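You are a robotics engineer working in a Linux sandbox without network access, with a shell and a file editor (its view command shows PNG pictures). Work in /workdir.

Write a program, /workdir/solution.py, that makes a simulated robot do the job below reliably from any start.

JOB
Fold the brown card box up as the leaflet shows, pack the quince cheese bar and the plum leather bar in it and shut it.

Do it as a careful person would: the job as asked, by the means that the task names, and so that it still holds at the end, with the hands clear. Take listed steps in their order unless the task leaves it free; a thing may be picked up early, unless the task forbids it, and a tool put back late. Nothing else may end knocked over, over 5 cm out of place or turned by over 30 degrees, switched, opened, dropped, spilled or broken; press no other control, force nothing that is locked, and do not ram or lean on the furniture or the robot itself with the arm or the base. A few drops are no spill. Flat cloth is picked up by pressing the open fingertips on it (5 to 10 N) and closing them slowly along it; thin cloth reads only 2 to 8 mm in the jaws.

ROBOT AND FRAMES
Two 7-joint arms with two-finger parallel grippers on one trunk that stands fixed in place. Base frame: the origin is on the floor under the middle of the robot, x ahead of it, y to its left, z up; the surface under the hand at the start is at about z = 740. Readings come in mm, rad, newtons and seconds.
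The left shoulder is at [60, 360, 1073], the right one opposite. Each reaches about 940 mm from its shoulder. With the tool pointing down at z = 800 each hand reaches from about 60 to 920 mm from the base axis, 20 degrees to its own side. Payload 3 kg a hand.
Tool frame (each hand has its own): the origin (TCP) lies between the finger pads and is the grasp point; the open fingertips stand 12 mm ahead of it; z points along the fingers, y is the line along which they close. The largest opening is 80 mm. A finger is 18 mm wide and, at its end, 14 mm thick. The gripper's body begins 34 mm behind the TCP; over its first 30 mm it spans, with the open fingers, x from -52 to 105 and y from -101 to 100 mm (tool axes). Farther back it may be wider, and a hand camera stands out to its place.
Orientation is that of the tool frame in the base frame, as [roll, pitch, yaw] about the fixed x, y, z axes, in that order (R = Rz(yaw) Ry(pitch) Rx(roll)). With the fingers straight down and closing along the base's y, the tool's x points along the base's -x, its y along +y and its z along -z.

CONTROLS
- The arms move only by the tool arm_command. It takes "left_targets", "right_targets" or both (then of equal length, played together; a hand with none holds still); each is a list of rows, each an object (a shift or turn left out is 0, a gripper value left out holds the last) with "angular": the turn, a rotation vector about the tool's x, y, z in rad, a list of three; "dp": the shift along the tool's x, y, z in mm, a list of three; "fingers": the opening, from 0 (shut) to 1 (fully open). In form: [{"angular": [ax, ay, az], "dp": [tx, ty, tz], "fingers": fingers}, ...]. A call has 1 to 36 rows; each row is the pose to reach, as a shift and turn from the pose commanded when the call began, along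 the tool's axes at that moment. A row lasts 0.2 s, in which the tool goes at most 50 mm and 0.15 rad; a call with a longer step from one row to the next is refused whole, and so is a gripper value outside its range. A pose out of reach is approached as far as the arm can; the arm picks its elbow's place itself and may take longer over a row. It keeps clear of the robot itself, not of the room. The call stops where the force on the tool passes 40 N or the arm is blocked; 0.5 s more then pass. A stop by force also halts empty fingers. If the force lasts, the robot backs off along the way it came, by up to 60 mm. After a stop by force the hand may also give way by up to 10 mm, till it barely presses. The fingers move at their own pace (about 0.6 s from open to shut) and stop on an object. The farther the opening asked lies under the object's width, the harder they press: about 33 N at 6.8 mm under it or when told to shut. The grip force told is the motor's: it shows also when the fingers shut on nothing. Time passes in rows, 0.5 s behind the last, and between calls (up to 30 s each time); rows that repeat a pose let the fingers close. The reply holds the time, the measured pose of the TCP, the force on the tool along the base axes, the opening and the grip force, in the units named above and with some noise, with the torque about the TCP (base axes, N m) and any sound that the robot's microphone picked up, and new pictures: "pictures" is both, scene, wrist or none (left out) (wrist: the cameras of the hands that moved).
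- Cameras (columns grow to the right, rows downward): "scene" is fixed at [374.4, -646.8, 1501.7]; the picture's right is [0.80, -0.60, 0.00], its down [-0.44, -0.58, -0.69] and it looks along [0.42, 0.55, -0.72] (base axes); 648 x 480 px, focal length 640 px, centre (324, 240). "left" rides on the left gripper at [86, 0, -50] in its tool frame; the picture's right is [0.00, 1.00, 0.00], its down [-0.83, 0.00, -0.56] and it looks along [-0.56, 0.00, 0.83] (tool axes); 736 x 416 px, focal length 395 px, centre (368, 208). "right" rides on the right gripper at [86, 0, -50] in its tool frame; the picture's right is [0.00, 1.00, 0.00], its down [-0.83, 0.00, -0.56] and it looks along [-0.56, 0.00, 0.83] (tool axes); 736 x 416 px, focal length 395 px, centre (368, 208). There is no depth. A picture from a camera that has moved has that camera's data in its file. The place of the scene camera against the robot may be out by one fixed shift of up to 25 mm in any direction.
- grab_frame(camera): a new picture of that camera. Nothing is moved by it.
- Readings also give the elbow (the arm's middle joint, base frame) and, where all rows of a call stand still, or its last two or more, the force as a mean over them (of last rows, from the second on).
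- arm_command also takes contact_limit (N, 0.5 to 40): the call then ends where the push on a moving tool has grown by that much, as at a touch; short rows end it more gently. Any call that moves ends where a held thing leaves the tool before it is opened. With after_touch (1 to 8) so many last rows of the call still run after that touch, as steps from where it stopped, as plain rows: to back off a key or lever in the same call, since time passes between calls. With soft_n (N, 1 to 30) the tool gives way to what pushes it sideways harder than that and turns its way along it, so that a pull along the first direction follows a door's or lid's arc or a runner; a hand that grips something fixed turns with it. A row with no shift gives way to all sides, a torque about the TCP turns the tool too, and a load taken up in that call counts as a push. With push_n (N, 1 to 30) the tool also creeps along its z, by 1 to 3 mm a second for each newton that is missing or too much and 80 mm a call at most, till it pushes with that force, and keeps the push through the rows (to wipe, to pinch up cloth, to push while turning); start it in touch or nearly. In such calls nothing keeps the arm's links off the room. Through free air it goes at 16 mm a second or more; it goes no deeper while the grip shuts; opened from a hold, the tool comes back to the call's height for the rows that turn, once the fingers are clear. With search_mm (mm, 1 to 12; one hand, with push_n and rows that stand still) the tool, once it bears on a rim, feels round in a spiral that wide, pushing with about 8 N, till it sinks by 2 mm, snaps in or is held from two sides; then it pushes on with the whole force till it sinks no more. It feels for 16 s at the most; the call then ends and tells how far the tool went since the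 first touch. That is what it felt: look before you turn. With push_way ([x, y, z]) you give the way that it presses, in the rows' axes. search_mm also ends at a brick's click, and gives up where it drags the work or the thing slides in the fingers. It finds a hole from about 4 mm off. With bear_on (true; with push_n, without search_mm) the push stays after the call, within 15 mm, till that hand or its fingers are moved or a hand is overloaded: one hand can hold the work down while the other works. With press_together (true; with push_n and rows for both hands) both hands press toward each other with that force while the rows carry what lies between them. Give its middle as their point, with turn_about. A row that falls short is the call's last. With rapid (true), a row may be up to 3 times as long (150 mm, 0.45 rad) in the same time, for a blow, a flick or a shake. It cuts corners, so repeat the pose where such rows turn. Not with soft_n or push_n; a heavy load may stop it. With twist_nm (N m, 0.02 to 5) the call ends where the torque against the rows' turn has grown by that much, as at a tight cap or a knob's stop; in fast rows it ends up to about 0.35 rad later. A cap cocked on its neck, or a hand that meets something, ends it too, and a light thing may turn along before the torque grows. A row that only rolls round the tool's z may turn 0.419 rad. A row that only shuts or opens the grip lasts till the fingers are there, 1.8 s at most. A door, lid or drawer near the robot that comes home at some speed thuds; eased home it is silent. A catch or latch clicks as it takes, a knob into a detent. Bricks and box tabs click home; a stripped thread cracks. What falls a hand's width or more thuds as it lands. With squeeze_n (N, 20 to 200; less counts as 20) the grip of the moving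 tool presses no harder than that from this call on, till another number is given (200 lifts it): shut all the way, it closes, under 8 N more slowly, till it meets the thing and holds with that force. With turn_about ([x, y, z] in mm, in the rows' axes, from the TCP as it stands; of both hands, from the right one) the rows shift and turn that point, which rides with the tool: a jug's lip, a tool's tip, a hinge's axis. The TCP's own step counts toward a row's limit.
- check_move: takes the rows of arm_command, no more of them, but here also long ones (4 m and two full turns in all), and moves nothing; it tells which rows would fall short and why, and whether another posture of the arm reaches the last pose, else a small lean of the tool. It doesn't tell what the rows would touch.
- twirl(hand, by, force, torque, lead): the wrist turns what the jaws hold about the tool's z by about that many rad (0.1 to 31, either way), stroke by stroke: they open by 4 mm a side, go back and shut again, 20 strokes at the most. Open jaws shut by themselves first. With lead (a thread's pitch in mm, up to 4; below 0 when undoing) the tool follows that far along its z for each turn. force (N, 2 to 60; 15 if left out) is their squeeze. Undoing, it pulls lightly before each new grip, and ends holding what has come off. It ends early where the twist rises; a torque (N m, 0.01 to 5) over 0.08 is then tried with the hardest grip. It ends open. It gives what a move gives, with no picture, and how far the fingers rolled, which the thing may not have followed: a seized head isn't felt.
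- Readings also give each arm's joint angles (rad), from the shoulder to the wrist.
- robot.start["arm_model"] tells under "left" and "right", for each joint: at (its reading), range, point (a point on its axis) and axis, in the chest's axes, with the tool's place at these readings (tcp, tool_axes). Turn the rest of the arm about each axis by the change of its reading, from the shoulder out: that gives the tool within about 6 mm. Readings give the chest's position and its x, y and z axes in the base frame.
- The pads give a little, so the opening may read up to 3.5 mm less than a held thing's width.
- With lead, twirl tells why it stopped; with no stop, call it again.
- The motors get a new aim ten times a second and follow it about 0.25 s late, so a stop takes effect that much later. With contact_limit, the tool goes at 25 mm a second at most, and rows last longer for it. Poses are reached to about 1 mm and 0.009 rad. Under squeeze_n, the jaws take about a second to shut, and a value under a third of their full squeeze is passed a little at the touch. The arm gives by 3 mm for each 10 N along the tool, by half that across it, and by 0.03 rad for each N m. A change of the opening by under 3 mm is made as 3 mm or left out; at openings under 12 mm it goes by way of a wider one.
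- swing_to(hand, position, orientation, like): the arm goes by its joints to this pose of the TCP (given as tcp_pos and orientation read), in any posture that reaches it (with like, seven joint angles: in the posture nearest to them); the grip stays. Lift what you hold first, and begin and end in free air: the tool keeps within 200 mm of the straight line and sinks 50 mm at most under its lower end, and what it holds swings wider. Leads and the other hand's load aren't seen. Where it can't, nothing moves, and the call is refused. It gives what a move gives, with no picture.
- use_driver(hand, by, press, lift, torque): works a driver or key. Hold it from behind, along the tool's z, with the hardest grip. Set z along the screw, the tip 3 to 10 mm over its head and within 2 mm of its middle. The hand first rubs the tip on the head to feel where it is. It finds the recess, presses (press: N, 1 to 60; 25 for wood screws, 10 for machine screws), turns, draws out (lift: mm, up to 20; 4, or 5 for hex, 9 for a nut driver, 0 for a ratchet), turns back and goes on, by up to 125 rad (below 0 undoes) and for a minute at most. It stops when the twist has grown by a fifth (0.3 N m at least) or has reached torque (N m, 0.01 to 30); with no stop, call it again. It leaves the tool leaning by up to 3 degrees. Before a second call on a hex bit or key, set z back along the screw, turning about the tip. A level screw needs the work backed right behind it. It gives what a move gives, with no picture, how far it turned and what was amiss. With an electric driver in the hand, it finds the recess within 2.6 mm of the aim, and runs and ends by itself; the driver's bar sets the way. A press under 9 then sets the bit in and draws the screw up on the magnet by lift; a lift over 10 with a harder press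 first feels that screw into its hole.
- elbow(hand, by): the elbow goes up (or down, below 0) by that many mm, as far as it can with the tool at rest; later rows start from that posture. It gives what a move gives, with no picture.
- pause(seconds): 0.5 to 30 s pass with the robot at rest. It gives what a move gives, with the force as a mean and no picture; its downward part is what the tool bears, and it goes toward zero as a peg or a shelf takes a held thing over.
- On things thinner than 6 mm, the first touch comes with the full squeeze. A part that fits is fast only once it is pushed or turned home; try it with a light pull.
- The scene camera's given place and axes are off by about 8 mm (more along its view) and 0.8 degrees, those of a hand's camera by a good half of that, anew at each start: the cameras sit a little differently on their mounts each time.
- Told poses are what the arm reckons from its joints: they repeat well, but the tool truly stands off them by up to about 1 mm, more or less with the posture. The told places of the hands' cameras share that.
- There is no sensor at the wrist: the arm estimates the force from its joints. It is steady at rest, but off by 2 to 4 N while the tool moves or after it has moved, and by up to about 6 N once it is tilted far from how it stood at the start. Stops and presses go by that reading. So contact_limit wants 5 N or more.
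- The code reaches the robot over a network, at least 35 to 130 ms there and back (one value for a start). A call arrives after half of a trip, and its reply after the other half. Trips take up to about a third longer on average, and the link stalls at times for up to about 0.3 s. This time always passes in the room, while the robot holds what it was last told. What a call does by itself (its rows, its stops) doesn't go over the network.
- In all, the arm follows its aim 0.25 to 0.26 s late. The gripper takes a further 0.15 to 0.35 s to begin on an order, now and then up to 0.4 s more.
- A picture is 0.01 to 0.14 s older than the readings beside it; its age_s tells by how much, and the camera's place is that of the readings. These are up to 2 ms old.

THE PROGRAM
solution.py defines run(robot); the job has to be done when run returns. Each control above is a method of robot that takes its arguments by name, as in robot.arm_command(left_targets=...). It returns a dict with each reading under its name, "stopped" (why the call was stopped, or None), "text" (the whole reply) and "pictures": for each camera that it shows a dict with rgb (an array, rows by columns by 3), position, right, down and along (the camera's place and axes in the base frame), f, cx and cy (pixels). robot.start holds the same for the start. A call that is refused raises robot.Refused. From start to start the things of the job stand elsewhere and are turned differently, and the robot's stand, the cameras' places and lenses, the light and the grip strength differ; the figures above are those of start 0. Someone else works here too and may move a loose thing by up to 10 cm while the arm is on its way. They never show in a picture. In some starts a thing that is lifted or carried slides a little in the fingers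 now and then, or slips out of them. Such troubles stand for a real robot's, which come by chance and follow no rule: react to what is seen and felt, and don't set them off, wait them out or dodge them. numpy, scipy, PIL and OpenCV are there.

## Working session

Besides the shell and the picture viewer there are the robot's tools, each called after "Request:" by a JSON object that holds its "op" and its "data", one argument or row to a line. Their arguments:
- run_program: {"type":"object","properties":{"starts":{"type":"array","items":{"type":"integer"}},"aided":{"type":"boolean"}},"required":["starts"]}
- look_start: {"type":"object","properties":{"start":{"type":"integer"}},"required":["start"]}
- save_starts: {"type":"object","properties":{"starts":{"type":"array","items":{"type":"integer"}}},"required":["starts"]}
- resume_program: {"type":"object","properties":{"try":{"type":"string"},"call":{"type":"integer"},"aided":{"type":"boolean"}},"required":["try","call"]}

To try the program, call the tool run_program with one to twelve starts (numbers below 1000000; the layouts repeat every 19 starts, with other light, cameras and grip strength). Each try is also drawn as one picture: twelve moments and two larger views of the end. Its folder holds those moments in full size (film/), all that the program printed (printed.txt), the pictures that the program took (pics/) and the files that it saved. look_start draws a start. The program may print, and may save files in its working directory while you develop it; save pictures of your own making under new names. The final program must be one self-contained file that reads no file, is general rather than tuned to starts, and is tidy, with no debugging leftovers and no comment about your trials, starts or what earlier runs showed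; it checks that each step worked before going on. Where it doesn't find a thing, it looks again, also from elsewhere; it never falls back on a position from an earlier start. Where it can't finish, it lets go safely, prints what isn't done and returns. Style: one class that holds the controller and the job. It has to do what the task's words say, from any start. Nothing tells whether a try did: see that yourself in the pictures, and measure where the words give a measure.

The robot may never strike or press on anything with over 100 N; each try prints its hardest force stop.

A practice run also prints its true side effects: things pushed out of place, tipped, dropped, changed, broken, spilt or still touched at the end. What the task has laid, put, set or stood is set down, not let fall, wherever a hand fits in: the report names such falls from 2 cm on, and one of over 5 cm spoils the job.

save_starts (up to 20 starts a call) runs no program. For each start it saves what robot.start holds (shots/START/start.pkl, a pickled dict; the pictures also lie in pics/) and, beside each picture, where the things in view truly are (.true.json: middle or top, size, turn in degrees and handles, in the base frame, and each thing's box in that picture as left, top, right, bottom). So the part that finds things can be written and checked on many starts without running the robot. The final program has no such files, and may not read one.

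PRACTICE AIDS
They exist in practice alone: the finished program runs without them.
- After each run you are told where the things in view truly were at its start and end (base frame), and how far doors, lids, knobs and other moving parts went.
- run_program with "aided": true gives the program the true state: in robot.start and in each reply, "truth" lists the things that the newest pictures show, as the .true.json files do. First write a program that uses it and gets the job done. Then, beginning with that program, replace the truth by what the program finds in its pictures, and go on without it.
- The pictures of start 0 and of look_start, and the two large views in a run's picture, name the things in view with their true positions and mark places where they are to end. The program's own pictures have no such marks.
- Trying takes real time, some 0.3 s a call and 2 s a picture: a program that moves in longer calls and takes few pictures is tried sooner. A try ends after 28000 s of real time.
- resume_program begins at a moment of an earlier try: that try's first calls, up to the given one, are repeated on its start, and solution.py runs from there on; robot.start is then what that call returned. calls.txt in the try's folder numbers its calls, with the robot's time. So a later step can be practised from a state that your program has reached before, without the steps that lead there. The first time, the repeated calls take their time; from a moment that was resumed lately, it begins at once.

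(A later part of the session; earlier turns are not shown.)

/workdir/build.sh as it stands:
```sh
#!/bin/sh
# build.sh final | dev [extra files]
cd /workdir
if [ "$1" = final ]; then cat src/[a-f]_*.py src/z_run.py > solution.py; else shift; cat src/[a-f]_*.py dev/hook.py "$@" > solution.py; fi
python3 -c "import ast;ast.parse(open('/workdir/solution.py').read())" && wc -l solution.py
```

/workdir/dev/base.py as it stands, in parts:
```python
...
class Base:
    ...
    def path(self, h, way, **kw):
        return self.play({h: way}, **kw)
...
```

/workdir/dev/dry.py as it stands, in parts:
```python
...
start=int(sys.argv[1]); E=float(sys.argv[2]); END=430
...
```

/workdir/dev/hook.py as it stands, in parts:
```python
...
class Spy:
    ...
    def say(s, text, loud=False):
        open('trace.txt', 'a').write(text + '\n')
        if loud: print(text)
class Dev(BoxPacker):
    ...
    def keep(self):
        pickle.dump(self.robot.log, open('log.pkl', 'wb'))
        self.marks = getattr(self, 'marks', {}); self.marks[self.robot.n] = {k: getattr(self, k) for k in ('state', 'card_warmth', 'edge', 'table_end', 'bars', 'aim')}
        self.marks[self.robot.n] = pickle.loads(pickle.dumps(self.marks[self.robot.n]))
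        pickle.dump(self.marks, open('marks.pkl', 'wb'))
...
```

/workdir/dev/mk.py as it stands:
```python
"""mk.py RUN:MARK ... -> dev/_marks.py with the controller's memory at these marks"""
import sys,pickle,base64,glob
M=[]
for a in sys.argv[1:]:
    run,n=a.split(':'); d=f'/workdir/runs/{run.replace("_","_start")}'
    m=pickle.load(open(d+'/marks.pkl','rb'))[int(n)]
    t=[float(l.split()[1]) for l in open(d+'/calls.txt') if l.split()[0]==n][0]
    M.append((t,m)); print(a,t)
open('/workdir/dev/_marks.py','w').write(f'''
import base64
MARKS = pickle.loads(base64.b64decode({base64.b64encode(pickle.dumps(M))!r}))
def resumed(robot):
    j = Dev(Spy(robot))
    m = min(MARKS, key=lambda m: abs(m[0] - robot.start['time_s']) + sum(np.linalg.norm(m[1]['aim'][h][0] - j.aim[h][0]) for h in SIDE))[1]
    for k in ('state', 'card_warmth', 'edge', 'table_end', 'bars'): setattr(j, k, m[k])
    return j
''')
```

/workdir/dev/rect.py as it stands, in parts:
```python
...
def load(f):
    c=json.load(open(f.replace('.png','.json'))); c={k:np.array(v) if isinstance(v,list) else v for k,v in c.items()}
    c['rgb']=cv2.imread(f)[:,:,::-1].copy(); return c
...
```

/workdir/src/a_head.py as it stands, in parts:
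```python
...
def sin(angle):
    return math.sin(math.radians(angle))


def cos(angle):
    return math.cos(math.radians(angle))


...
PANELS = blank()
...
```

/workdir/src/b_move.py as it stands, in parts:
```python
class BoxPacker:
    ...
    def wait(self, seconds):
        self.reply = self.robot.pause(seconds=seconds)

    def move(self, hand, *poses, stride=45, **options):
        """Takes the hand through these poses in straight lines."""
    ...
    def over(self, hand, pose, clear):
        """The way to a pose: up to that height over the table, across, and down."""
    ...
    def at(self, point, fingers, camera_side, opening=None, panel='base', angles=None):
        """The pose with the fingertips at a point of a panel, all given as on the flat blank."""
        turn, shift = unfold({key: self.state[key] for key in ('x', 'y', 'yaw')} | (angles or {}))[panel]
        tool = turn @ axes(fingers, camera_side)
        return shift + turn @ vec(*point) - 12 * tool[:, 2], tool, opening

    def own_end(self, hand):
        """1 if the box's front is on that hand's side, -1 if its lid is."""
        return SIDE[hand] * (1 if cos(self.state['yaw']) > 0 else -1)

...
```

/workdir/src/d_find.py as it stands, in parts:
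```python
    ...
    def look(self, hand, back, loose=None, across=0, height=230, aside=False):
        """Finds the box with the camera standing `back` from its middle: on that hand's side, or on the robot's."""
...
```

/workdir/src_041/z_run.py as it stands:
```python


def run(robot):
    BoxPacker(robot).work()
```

```bash
cd /workdir && python3 dev/mk.py 042_13:55 042_17:49 && cat > dev/x3.py <<'EOF'
def run(robot):
    j = resumed(robot); say = j.robot.say
    j.robot.say = lambda t, loud=False: say(t, True)
    hand, name, y = 'right', ('side', -1), 0
    def press_over(narrowest, dwell, maxlean=27):
        _, hinge, out, _ = PANELS[name]
        def fork(lean, opening, height=-8):
            span = 14 + opening / 2
            point = hinge + y * Y + out * (span * cos(lean) - 54) + Z * (1.5 + height + span * sin(lean))
            return j.at(point, out * sin(lean) - Z * cos(lean), j.own_end(hand) * Y, opening)
        closing = [fork(min(12 + 2.5 * k, maxlean), opening) for k, opening in enumerate(np.linspace(76, narrowest, 14))]
        j.move(hand, *j.over(hand, fork(10, 80, 55), 90), fork(10, 80, 3))
        j.move(hand, fork(10, 80, -2), fork(10, 80), fork(10, 80), *closing)
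        j.wait(dwell)
        j.move(hand, *closing[-3:2:-2], fork(17, 68, 5), fork(10, 68, 60))
        j.state[name] = 81
        j.wait(2)
    try:
        for narrowest, dwell in ((24, 6), (24, 25), (20, 6), (17, 6), (17, 25), (14, 6)):
            print('---', narrowest, dwell)
            j.look(hand, 190, {name: range(0, 103, 3)}, -30)
            press_over(narrowest, dwell)
        j.look(hand, 190, {name: range(0, 103, 3)}, -30)
    except Hitch as e: print(e)
    finally: j.keep()
EOF
./build.sh dev dev/_marks.py dev/x3.py; sed -n 1,200p dev/kin.py | head -60
```

```text
042_13:55 110.3
042_17:49 91.5
1137 solution.py
import pickle, numpy as np, math
from scipy.spatial.transform import Rotation as Rot
S=pickle.load(open('/workdir/shots/0/start.pkl','rb'))
def rodr(a,t):
    K=np.array([[0,-a[2],a[1]],[a[2],0,-a[0]],[-a[1],a[0],0]]); return np.eye(3)+math.sin(t)*K+(1-math.cos(t))*K@K
class Arm:
    def __init__(s,h):
        m=S['arm_model'][h]; s.h=h
        s.at=np.array(m['at']); s.rng=np.array(m['range']); o=np.array([0,0,1073.])
        s.pt=np.array(m['point'])+o; s.ax=np.array(m['axis']); s.ax/=np.linalg.norm(s.ax,axis=1)[:,None]
        s.tcp=np.array(m['tcp'])+o; s.R0=Rot.from_matrix(np.array(m['tool_axes']).T).as_matrix()
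    def fk(s,q):
        R=np.eye(3); t=np.zeros(3); P=[];A=[]
        for i in range(7):
            p=R@s.pt[i]+t; a=R@s.ax[i]; P.append(p);A.append(a)
            Q=rodr(a,q[i]-s.at[i]); R=Q@R; t=Q@(t-p)+p
        return R@s.tcp+t, R@s.R0, np.array(P), np.array(A)
    def ik(s,p,R,q,it=30):
        q=np.array(q,float)
        for k in range(it):
            pp,RR,P,A=s.fk(q)
            e=np.r_[(p-pp)/300,Rot.from_matrix(R@RR.T).as_rotvec()]
            if np.linalg.norm(e)<3e-4: break
            J=np.vstack([np.cross(A,pp-P).T/300,A.T])
            w=np.ones(7)
            for _ in range(3):
                Jw=J*w
                dq=w*(Jw.T@np.linalg.solve(Jw@Jw.T+1e-3*np.eye(6),e))
                lo=s.rng[:,0].copy(); lo[3]=0.5
                bad=((q+dq<lo)|(q+dq>s.rng[:,1]))&(w>0)
                if not bad.any(): break
                w[bad]=0
            q=np.clip(q+dq*min(1,0.3/max(1e-9,abs(dq).max())),lo,s.rng[:,1])
        pp,RR,_,_=s.fk(q)
        return q,np.linalg.norm(p-pp),np.linalg.norm(Rot.from_matrix(R@RR.T).as_rotvec())
    def spheres(s,q,opening=0):
        p,R,P,A=s.fk(q); out=[]
        def cap(a,b,r,n,name):
            for t in np.linspace(0,1,n): out.append((*(a+(b-a)*t),r,name))
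        cap(P[1],P[2],62,5,0); cap(P[3]-A[3]*55,P[3]+A[3]*55,58,3,1)
        u=A[4]*np.sign(A[4]@(P[4]-P[3])); f0=P[4]-384*u
        cap(f0,f0+u*140,58,3,2)
        side=A[5]*(1 if s.h=='right' else 1)
        cap(f0+u*170+side*55,P[4]+side*75,38,5,3)
        cap(P[4]-side*5,P[4]+side*50,50,2,4)
        z=R[:,2]; top=p-207*z
        cap(top-z*35,top+z*70,47,4,5); cap(P[4],top,48,3,4)
        T=lambda *v:p+R@np.array(v,float)
        cap(T(0,-75,-60),T(0,75,-60),27,7,6); cap(T(0,-72,-85),T(0,72,-85),30,6,6)
        cap(T(86,0,-52),T(92,0,-56),18,2,7); cap(T(30,0,-90),T(86,0,-55),8,5,7)
        cap(T(-40,0,-70),T(-40,0,-110),12,3,7)
        for sg in (-1,1): cap(T(0,sg*(opening/2+7),3),T(0,sg*(opening/2+14),-30),10,4,8)
        return np.array(out)
ARM={h:Arm(h) for h in ('left','right')}
NAMES=['upper','elbow','fore','fore2','wrist','link7','hand','cam','finger']
def gap(ql,qr,ol=0,orr=0):
    a=ARM['left'].spheres(ql,ol); b=ARM['right'].spheres(qr,orr)
    d=np.linalg.norm(a[:,None,:3]-b[None,:,:3],axis=2)-a[:,None,3]-b[None,:,3]
    i,j=np.unravel_index(d.argmin(),d.shape); return d[i,j],NAMES[int(a[i,4])],NAMES[int(b[j,4])]
class Fake:
```

Request:
{"op": "resume_program", "data": {
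  "try": "042_start13",
  "call": 54,
  "aided": true
}}

```text
start 13: the program ran to its end; ended at 269 s after 43 calls; force stops 0; side effects: none; picture: runs/044_start13/film.png
truly, at the start (base frame, mm): brown card box middle [701.0, -147.0, 741.0], turned -174.0 degrees; quince cheese bar middle [667.0, 112.0, 750.0], turned 122.0 degrees; brown card box inside top [701.0, -149.0, 743.0], turned -174.0 degrees; plum leather bar middle [899.0, 167.0, 750.0], turned -5.0 degrees; brown card box right back ear middle [599.0, -270.0, 741.0], turned to 0.0 degrees (shut 90.0, open 0.0); brown card box right lid wing middle [621.0, -377.0, 741.0], turned to 0.0 degrees (shut 90.0, open 0.0); brown card box right side middle [586.0, -160.0, 741.0], turned to 0.0 degrees (shut 90.0, open 0.0); brown card box back wall middle [713.0, -258.0, 741.0], turned to -0.0 degrees (shut 90.0, open 0.0); brown card box lid middle [725.0, -362.0, 741.0], turned to 0.0 degrees (shut 90.0, open 0.0); brown card box right front ear middle [574.0, -49.0, 741.0], turned to -0.0 degrees (shut 90.0, open 0.0); brown card box lid flap middle [736.0, -463.0, 741.0], turned to 0.0 degrees (shut 90.0, open 0.0); brown card box left back ear middle [828.0, -244.0, 741.0], turned to 0.0 degrees (shut 90.0, open 0.0); brown card box left lid wing middle [830.0, -354.0, 741.0], turned to 0.0 degrees (shut 90.0, open 0.0); brown card box front wall middle [689.0, -37.0, 741.0], turned to -0.0 degrees (shut 90.0, open 0.0); brown card box left side middle [816.0, -135.0, 741.0], turned to 0.0 degrees (shut 90.0, open 0.0); brown card box wall top middle [686.0, -10.0, 741.0], turned to -0.0 degrees (shut 90.0, open 0.0)
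truly, at the end (base frame, mm): brown card box middle [711.0, -149.0, 742.0], turned -178.0 degrees; quince cheese bar middle [748.0, 325.0, 750.0], turned 90.0 degrees; brown card box inside top [711.0, -150.0, 743.0], turned -178.0 degrees; plum leather bar middle [833.0, 325.0, 750.0], turned -90.0 degrees; brown card box right back ear middle [616.0, -261.0, 765.0], turned to -13.5 degrees (shut 90.0, open 0.0); brown card box back wall middle [714.0, -259.0, 741.0], turned to -0.0 degrees (shut 90.0, open 0.0); brown card box right side middle [618.0, -152.0, 766.0], turned to 88.1 degrees (shut 90.0, open 0.0); brown card box lid middle [718.0, -365.0, 741.0], turned to -0.0 degrees (shut 90.0, open 0.0); brown card box right lid wing middle [613.0, -371.0, 742.0], turned to 0.0 degrees (shut 90.0, open 0.0); brown card box left back ear middle [830.0, -255.0, 742.0], turned to 0.0 degrees (shut 90.0, open 0.0); brown card box left lid wing middle [824.0, -364.0, 742.0], turned to 0.1 degrees (shut 90.0, open 0.0); brown card box left side middle [826.0, -145.0, 742.0], turned to 0.9 degrees (shut 90.0, open 0.0); brown card box right front ear middle [608.0, -40.0, 765.0], turned to -13.5 degrees (shut 90.0, open 0.0); brown card box lid flap middle [721.0, -466.0, 742.0], turned to 0.0 degrees (shut 90.0, open 0.0); brown card box front wall middle [707.0, -38.0, 742.0], turned to 0.3 degrees (shut 90.0, open 0.0); brown card box wall top middle [706.0, -11.0, 742.0], turned to -0.0 degrees (shut 90.0, open 0.0)
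truly, parts that move: brown card box right back ear turns from 90 (shut) to 0 (open) degrees: 0 at the start, -32.9 to 0 on the way, -13.5 at the end; brown card box right lid wing turns from 90 (shut) to 0 (open) degrees: 0 at the start, 0 to 0 on the way, 0 at the end; brown card box right side turns from 90 (shut) to 0 (open) degrees: 0 at the start, 0 to 147.9 on the way, 88.1 at the end; brown card box back wall turns from 90 (shut) to 0 (open) degrees: -0 at the start, -0 to 0.1 on the way, -0 at the end; brown card box lid turns from 90 (shut) to 0 (open) degrees: 0 at the start, -0.1 to 0 on the way, -0 at the end; brown card box right front ear turns from 90 (shut) to 0 (open) degrees: -0 at the start, -33 to -0 on the way, -13.5 at the end; brown card box lid flap turns from 90 (shut) to 0 (open) degrees: 0 at the start, 0 to 0 on the way, 0 at the end; brown card box left back ear turns from 90 (shut) to 0 (open) degrees: 0 at the start, 0 to 0 on the way, 0 at the end
151.0, 741.0, -178.0]
    c18 t182  e--=-17.8 s-=142.5 e-+=-17.9 box[680.0, -151.0, 741.0, -178.0]
    c19 t184 r[592, -158, 822] o67.6 F[1, -1, 0] e--=-4.2 s-=84.7 e-+=-4.2 box[683.0, -151.0, 742.0, -178.0]
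    c20 t187  e--=-4.2 s-=84.7 e-+=-4.2 box[683.0, -151.0, 742.0, -178.0]
--- 17 6
    c21 t189 r[649, -259, 970] o79.6 F[2, 0, 0] e--=-4.2 s-=84.7 e-+=-4.2 box[683.0, -151.0, 742.0, -178.0]
  look 22 r t189 sh0.80 (112 -152 2.3) s-=85 err x-2.1 y-1.3 yaw0.3 s-0.7
    c23 t192 r[593, -156, 767] o79.6 F[0, -1, 1] e--=-4.2 s-=84.7 e-+=-4.2 box[683.0, -151.0, 742.0, -178.0]
    c24 t196 r[629, -153, 764] o18.7 F[-9, -2, 22] e--=-17.4 s-=142.9 e-+=-17.4 box[687.0, -150.0, 741.0, -178.0]
    c25 t202  e--=-22.9 s-=144.4 e-+=-23.0 box[687.0, -150.0, 741.0, -178.0]
    c26 t205 r[598, -155, 823] o68.0 F[1, -1, -1] e--=-8.1 s-=86.0 e-+=-8.1 box[692.0, -150.0, 742.0, -177.0]
    c27 t207  e--=-8.1 s-=86.0 e-+=-8.1 box[692.0, -150.0, 742.0, -177.0]
--- 17 25
    c28 t209 r[654, -258, 970] o80.0 F[0, 0, -1] e--=-8.1 s-=86.0 e-+=-8.1 box[692.0, -150.0, 742.0, -177.0]
  look 29 r t209 sh0.80 (121 -151 2.4) s-=87 err x-2.3 y-0.7 yaw-0.6 s-0.5
    c30 t212 r[602, -155, 767] o80.0 F[0, -1, 1] e--=-8.1 s-=86.0 e-+=-8.1 box[692.0, -150.0, 742.0, -177.0]
    c31 t216 r[639, -152, 764] o18.5 F[-8, -1, 23] e--=-20.4 s-=143.8 e-+=-20.5 box[696.0, -149.0, 741.0, -178.0]
    c32 t242  e--=-23.8 s-=144.6 e-+=-23.9 box[697.0, -149.0, 741.0, -178.0]
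    c33 t244 r[607, -154, 823] o67.4 F[1, -1, 0] e--=-9.2 s-=86.3 e-+=-9.2 box[699.0, -149.0, 742.0, -178.0]
    c34 t246  e--=-9.2 s-=86.3 e-+=-9.2 box[699.0, -149.0, 742.0, -178.0]
--- 14 6
    c35 t248 r[665, -256, 970] o79.6 F[0, -2, -1] e--=-9.2 s-=86.3 e-+=-9.2 box[699.0, -149.0, 742.0, -178.0]
  look 36 r t248 sh0.79 (129 -150 2.2) s-=87 err x-1.5 y-0.9 yaw0.2 s-0.8
    c37 t251 r[610, -152, 767] o79.6 F[0, -1, 2] e--=-9.2 s-=86.3 e-+=-9.2 box[699.0, -149.0, 742.0, -178.0]
    c38 t255 r[649, -150, 764] o15.3 F[-6, -1, 21] e--=-21.3 s-=146.0 e-+=-21.2 box[707.0, -148.0, 741.0, -178.0]
    c39 t262  e--=-32.9 s-=147.9 e-+=-33.0 box[707.0, -148.0, 741.0, -178.0]
    c40 t264 r[616, -152, 822] o68.0 F[1, -2, 0] e--=-13.5 s-=88.1 e-+=-13.5 box[711.0, -149.0, 742.0, -178.0]
    c41 t267  e--=-13.5 s-=88.1 e-+=-13.5 box[711.0, -149.0, 742.0, -178.0]
    c42 t269 r[672, -255, 970] o80.0 F[0, -1, 0] e--=-13.5 s-=88.1 e-+=-13.5 box[711.0, -149.0, 742.0, -178.0]
  look 43 r t269 sh0.78 (140 -149 1.7) s-=89 err x-2.0 y-0.2 yaw-0.3 s-0.5
```

```bash
cd /workdir && head -24 runs/044_start13/printed.txt | cut -c1-200
```

```text
--- 24 6
  look 1 r t110 sh0.92 (93 -155 2.7) s-=50 err x-1.4 y-0.9 yaw-0.3 s-0.0
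    c2 t113 r[573, -158, 768] o80.0 F[0, -1, 0] s-=50.1 box[663.0, -154.0, 742.0, -177.0]
    c3 t117 r[607, -156, 765] o23.9 F[-6, -1, 19] s-=134.4 box[666.0, -153.0, 741.0, -177.0]
    c4 t123  s-=134.4 box[667.0, -153.0, 741.0, -177.0]
    c5 t126 r[579, -159, 823] o67.6 F[0, 0, 0] s-=78.7 box[669.0, -153.0, 742.0, -177.0]
    c6 t128  s-=78.7 box[669.0, -153.0, 742.0, -177.0]
--- 24 25
    c7 t130 r[637, -261, 970] o79.8 F[0, 0, 0] s-=78.7 box[669.0, -153.0, 742.0, -177.0]
  look 8 r t130 sh0.96 (98 -155 2.6) s-=79 err x-1.5 y-1.8 yaw-0.4 s-0.2
    c9 t133 r[580, -158, 766] o79.8 F[0, -1, 1] s-=78.7 box[669.0, -153.0, 742.0, -177.0]
    c10 t137 r[613, -156, 765] o23.9 F[-8, -2, 20] e--=-2.8 s-=136.0 e-+=-2.8 box[672.0, -152.0, 741.0, -177.0]
    c11 t162  e--=-3.8 s-=136.4 e-+=-3.9 box[672.0, -152.0, 741.0, -177.0]
    c12 t164 r[585, -158, 823] o68.2 F[1, -1, 0] s-=81.2 box[676.0, -152.0, 742.0, -177.0]
    c13 t167  s-=81.2 box[676.0, -152.0, 742.0, -177.0]
--- 20 6
    c14 t169 r[642, -259, 970] o80.0 F[0, 0, 0] s-=81.2 box[676.0, -152.0, 742.0, -177.0]
  look 15 r t169 sh0.96 (105 -154 2.5) s-=82 err x-1.7 y-1.6 yaw-0.5 s-0.3
    c16 t172 r[587, -157, 767] o80.0 F[1, -1, 1] s-=81.2 box[676.0, -152.0, 742.0, -177.0]
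    c17 t176 r[622, -155, 764] o21.2 F[-10, -2, 25] e--=-11.9 s-=141.0 e-+=-11.9 box[679.0, -151.0, 741.0, -178.0]
    c18 t182  e--=-17.8 s-=142.5 e-+=-17.9 box[680.0, -151.0, 741.0, -178.0]
    c19 t184 r[592, -158, 822] o67.6 F[1, -1, 0] e--=-4.2 s-=84.7 e-+=-4.2 box[683.0, -151.0, 742.0, -178.0]
    c20 t187  e--=-4.2 s-=84.7 e-+=-4.2 box[683.0, -151.0, 742.0, -178.0]
--- 17 6
```

```bash
cd /workdir && cat > dev/jq.py <<'EOF'
import pickle,sys,numpy as np,math
sys.path.insert(0,'dev')
from scipy.spatial.transform import Rotation as R
for d in sys.argv[1:]:
    L=pickle.load(open(f'runs/{d.replace("_","_start")}/log.pkl','rb'))
    for h,S in (('left',1),('right',-1)):
        out=[];last=None
        for e in L:
            if e['hand']!=h: continue
            q=np.array(e['reply'][h+'_joint angles']); p=e['reply'][h+'_tcp_pos']
            if last is not None and abs(q-last).max()<.15: continue
            last=q
            out.append('%d:%.1f/%.1f/%.1f/%.1f'%(e['n'],q[0],q[1],q[2],q[4]))
        print(d,h[0],' '.join(out))
EOF
python3 dev/jq.py 042_15 042_3 042_0; python3 -c "
import pickle
S=pickle.load(open('shots/0/start.pkl','rb'))
for h in ('left','right'): print(S['arm_model'][h]['range'])"; sed -n 60,140p dev/kin.py; cat dev/dry.py | head -90
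```

```text
042_15 l 10:0.6/0.9/0.1/-0.1 12:0.9/0.6/-0.1/0.1 14:0.5/-0.0/-0.3/-0.0 16:0.6/0.4/-0.3/0.1 24:0.4/0.5/-0.4/0.2 26:0.8/0.5/-0.2/0.1 32:0.6/-0.2/-0.4/-0.1 34:0.7/0.5/-0.2/0.1 42:0.2/0.3/-0.1/0.0 103:0.4/0.3/0.1/-0.0 193:0.2/0.3/0.3/-0.1 220:0.0/0.1/0.4/-0.1 245:-0.1/0.3/0.6/-0.2 247:-0.2/0.2/0.6/-0.1 290:-0.4/0.2/0.8/-0.2 298:-0.1/0.2/0.4/-0.1 312:0.2/0.1/0.1/-0.0 329:0.4/0.1/-0.1/0.0 384:0.2/0.5/-0.2/0.1 395:0.4/0.1/0.1/-0.0 400:0.3/0.3/-0.3/0.1 411:0.6/0.3/-0.1/0.1 414:0.7/0.0/-0.1/-0.0 421:0.4/-0.2/0.1/0.0 445:-0.4/-0.3/0.8/0.2
042_15 r 3:0.0/-0.2/0.2/0.0 5:0.1/0.3/0.2/-0.0 7:-0.5/0.3/0.2/-0.1 45:-0.4/0.3/0.3/-0.1 51:-0.2/0.1/0.4/-0.0 72:-0.1/0.3/0.3/-0.1 79:0.2/0.1/-0.0/-0.0 85:0.4/0.1/-0.2/0.0 101:0.5/0.1/-0.2/0.0 153:0.2/0.1/0.1/-0.0 189:0.5/0.1/-0.2/0.0 204:0.4/-0.1/-0.3/-0.0 208:0.3/-0.1/-0.4/-0.0 212:0.5/0.1/-0.2/0.0 216:0.4/0.0/-0.2/0.0 231:0.3/-0.1/-0.3/-0.0 235:0.2/-0.1/-0.4/-0.0 239:0.4/0.1/-0.2/0.0 287:0.7/0.2/-0.4/0.1 359:0.4/0.3/-0.6/0.2 366:0.6/0.1/-0.4/0.0 372:0.3/0.1/-0.1/0.0 426:0.6/0.5/0.1/-0.0
042_3 l 10:0.3/0.5/0.2/-0.1 12:0.5/0.2/0.1/-0.0 14:0.3/-0.0/-0.1/-0.0 16:0.4/0.1/-0.0/-0.0 24:0.3/0.3/-0.3/0.1 26:0.5/0.6/-0.2/0.1 34:0.2/0.5/-0.2/0.1 131:0.4/0.3/0.2/-0.1
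042_3 r 3:0.1/-0.2/0.1/0.0 5:0.5/0.5/-0.0/0.0 7:-0.2/0.2/0.1/-0.0 37:-0.0/0.2/0.2/-0.1 43:-0.3/0.1/0.5/-0.1 57:0.3/0.1/-0.2/0.0 71:2.5/-0.1/-2.3/-0.1 77:1.9/-0.5/-1.7/-0.7 92:2.2/-0.6/-1.9/-0.7 98:1.9/-0.9/-1.6/-1.0 100:1.8/-1.0/-1.6/-1.0 107:1.9/-0.9/-1.5/-1.0 113:1.9/-0.6/-1.6/-0.7 129:2.1/-0.9/-1.6/-1.0 177:2.1/-0.7/-1.7/-0.8
042_0 l 10:0.2/0.4/0.2/-0.1 12:0.4/0.1/0.1/-0.0 14:0.2/-0.0/0.0/0.0 16:0.2/0.1/0.0/0.0 24:0.2/0.3/-0.1/0.0 26:0.3/0.8/-0.1/0.1 32:0.2/0.5/-0.0/0.0
042_0 r 3:0.1/-0.2/0.1/0.0 5:0.8/0.6/-0.2/0.2 7:0.1/0.2/-0.0/0.0 43:0.2/0.5/0.1/-0.0 49:0.4/0.1/-0.2/0.0 51:0.3/0.2/-0.2/0.0
[[-2.86234, 2.86234], [-1.72788, 1.72788], [-2.86234, 2.86234], [0.10472, 3.03687], [-2.86234, 2.86234], [-0.57596, 3.12414], [-3.64774, 2.07694]]
[[-2.86234, 2.86234], [-1.72788, 1.72788], [-2.86234, 2.86234], [0.10472, 3.03687], [-2.86234, 2.86234], [-0.57596, 3.12414], [-3.64774, 2.07694]]
class Fake:
    """kinematic stand-in for the robot"""
    class Refused(Exception): pass
    def __init__(s,start=0,box=None):
        import json
        s.start=pickle.load(open(f'/workdir/shots/{start}/start.pkl','rb'))
        s.q={h:np.array(s.start[h+'_joint angles']) for h in ARM}; s.o={h:80. for h in ARM}
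        s.pose={h:(np.array(s.start[h+'_tcp_pos']),Rot.from_euler('xyz',s.start[h+'_orientation']).as_matrix()) for h in ARM}
        T={}
        for c in ['scene','left','right']:
            for t in json.load(open(f'/workdir/shots/{start}/pics/000_{c}.true.json'))['things']: T[t['name']]=t
        if box: T['brown card box'].update(centre=[box[0],box[1],741],yaw=180+box[2])
        s.truth=list(T.values()); s.start['truth']=s.truth; s.t=0; s.n=0; s.verbose=True
    def reply(s,text=''):
        r=dict(s.start); r.update(text=text,stopped=None,time_s=s.t)
        for h in ARM:
            r[h+'_tcp_pos']=s.pose[h][0].tolist(); r[h+'_orientation']=Rot.from_matrix(s.pose[h][1]).as_euler('xyz').tolist(); r[h+'_joint angles']=s.q[h].tolist(); r[h+'_opening']=s.o[h]
        return r
    def arm_command(s,left_targets=None,right_targets=None,**kw):
        rows={h:t for h,t in (('left',left_targets),('right',right_targets)) if t}
        p0=dict(s.pose); n=len(next(iter(rows.values()))); worst=(1e9,); err={h:(0,0) for h in rows}; low={h:(1e9,) for h in rows}; s.n+=1
        assert n<=36
        for i in range(n):
            for h,t in rows.items():
                w=t[i]; p=p0[h][0]+p0[h][1]@np.array(w.get('dp',[0,0,0])); R=p0[h][1]@Rot.from_rotvec(w.get('angular',[0,0,0])).as_matrix()
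                if 'fingers' in w: s.o[h]=80*w['fingers']
                s.q[h],e,ea=ARM[h].ik(p,R,s.q[h]); s.pose[h]=(p,R); err[h]=max(err[h],(e,ea))
                sp=ARM[h].spheres(s.q[h],s.o[h]); sp=sp[(sp[:,4]<8)&(sp[:,0]+sp[:,3]>505)]
                if len(sp): k=(sp[:,2]-sp[:,3]).argmin(); low[h]=min(low[h],(sp[k,2]-sp[k,3]-740,NAMES[int(sp[k,4])]))
            worst=min(worst,gap(s.q['left'],s.q['right'],s.o['left'],s.o['right'])+(i,))
        s.t+=0.2*n+0.6
        msg=''
        if worst[0]<35: msg+=' GAP %.0f %s-%s row %d'%worst
        for h in rows:
            if err[h][0]>1.5 or err[h][1]>0.01: msg+=' %s SHORT %.0f %.2f'%(h,*err[h])
            if low[h][0]<8: msg+=' %s LOW %.0f %s'%(h,*low[h])
            m=np.minimum(s.q[h]-ARM[h].rng[:,0],ARM[h].rng[:,1]-s.q[h]); m[3]=min(m[3],s.q[h][3]-0.5)
            if m.min()<0.15: msg+=' %s LIMIT j%d %s'%(h,m.argmin()+1,np.round(s.q[h],2).tolist())
        if msg and s.verbose: print('   [fake call %d]'%s.n,msg)
        return s.reply()
    def swing_to(s,hand,position,orientation,like=None):
        R=Rot.from_euler('xyz',orientation).as_matrix(); p=np.array(position)
        s.q[hand],e,ea=ARM[hand].ik(p,R,like if like is not None else s.q[hand],200); s.pose[hand]=(p,R); s.t+=3
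        if e>1: print('   swing SHORT',e)
        return s.reply()
    def pause(s,seconds): s.t+=seconds; return s.reply()
    def grab_frame(s,camera): return s.reply()
"""dry run: kinematic fake + synthetic pictures drawn from the controller's own belief"""
import sys, os, json, numpy as np, cv2, time
sys.path.insert(0,'/workdir/dev'); import kin
os.makedirs('/tmp/dry',exist_ok=True); os.chdir('/tmp/dry')
G={}; exec(compile(open('/workdir/solution.py').read(),'solution.py','exec'),G); globals().update({k:v for k,v in G.items() if not k.startswith('__')})
start=int(sys.argv[1]); E=float(sys.argv[2]); END=430
class F(kin.Fake):
    def reply(s,text=''):
        r=super().reply(text); r.pop('truth',None)
        for h in kin.ARM:
            if s.o[h]<1: r[h+"_opening"]=47.8 if s.sq==20 else 9.4 if "crease_back" in [f.name for f in __import__("traceback").extract_stack()] else 2.6
        if 'lock_front' in [f.name for f in __import__('traceback').extract_stack()]: r['text']+='\nclick'
        return r
    sq=200
    def arm_command(s,**kw):
        s.sq=kw.get('squeeze_n',s.sq)
        for h in kin.ARM:
            last=np.zeros(3); lr=kin.Rot.identity()
            for w in kw.get(h+'_targets',[]):
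                d=np.array(w['dp']); r=kin.Rot.from_rotvec(w['angular'])
                assert np.linalg.norm(d-last)<=50 and (lr.inv()*r).magnitude()<=.15,(w,last)
                last,lr=d,r
        import io,contextlib,traceback
        b=io.StringIO()
        with contextlib.redirect_stdout(b): r=super().arm_command(**kw)
        if b.getvalue(): print(b.getvalue().rstrip(),'<',' '.join(f.name for f in traceback.extract_stack()[-8:-4]))
        return r
    def grab_frame(s,camera):
        p,R=s.pose[camera]; j=s.job
        shot=dict(position=p+R@vec(86,0,-50),right=R@Y,down=R@vec(-.8275,0,-.5615),along=R@vec(-.5615,0,.8275),f=395.,cx=368.,cy=208.,hand=camera)
        img=np.zeros((416,736,3),np.uint8); img[:]=(120,120,120)
        def poly(P,c):
            px,d=j.project(shot,np.array(P,float),{'n':0},depth=True)
            if d.min()>25: cv2.fillPoly(img,[np.round(px*16).astype(np.int32)],c,cv2.LINE_AA,shift=4)
        for x in np.arange(E,E+600,50):
            for y in np.arange(END,-800,-50): poly([(x,y,740),(x+51,y,740),(x+51,y-51,740),(x,y-51,740)],(90,120,150))
        st=j.state if j.edge else s.box
        fs=j.faces(st); fs.sort(key=lambda f:-np.linalg.norm(f.mean(0)-shot['position']))
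        for f in fs:
            n=unit(np.cross(f[1]-f[0],f[-1]-f[0])); k=.75+.25*abs(n@unit(vec(.3,.4,.8)))
            poly(f,tuple(int(k*v) for v in (175,150,120)))
        for name,c in zip(BARS,((230,170,40),(120,50,130))):
            b=s.bars[name]=dict(j.bars.get(name,s.bars[name])) if getattr(j,'touched',0) else s.bars[name]
            P=vec(*[(x,y,z) for x in (-54.5,54.5) for y in (-23.5,23.5) for z in (1,20)])@spin(Z,b['yaw']).T+vec(b['x'],b['y'],740)
            px,d=j.project(shot,P,{'n':0},depth=True)
            if d.min()>25 and j.lid_gap()>20: cv2.fillConvexPoly(img,cv2.convexHull(np.round(px*16).astype(np.int32)),c,cv2.LINE_AA,shift=4)
        s.n+=1; cv2.imwrite('%03d.png'%s.n,img[...,::-1])
        del shot['hand']; return {'pictures':{camera:dict(shot,rgb=img)}}
f=F(start); T={t['name']:t for t in f.truth}; f.start.pop('truth')
b=T['brown card box']; f.box={'x':b['centre'][0],'y':b['centre'][1],'yaw':wrap(b['yaw']-180)}
f.bars={n:{'x':T[n]['centre'][0],'y':T[n]['centre'][1],'yaw':T[n]['yaw']} for n in BARS}
class D(Dev):
    def carry_bar(self,name,*a): super().carry_bar(name,*a); f.bars[name]=dict(self.bars[name])
    def rake(self,bar):
        super().rake(bar)
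        for n in BARS:
            if self.bars.get(n) is bar: f.bars[n]=dict(bar)
    def ear_angle(self,view,ear): super().ear_angle(view,ear); return self.state.get(ear,0)
f.job=D(Spy(f)); t=time.process_time(); f.job.work(); print('robot s',f.t,'calls',f.n,'cpu',time.process_time()-t)
```

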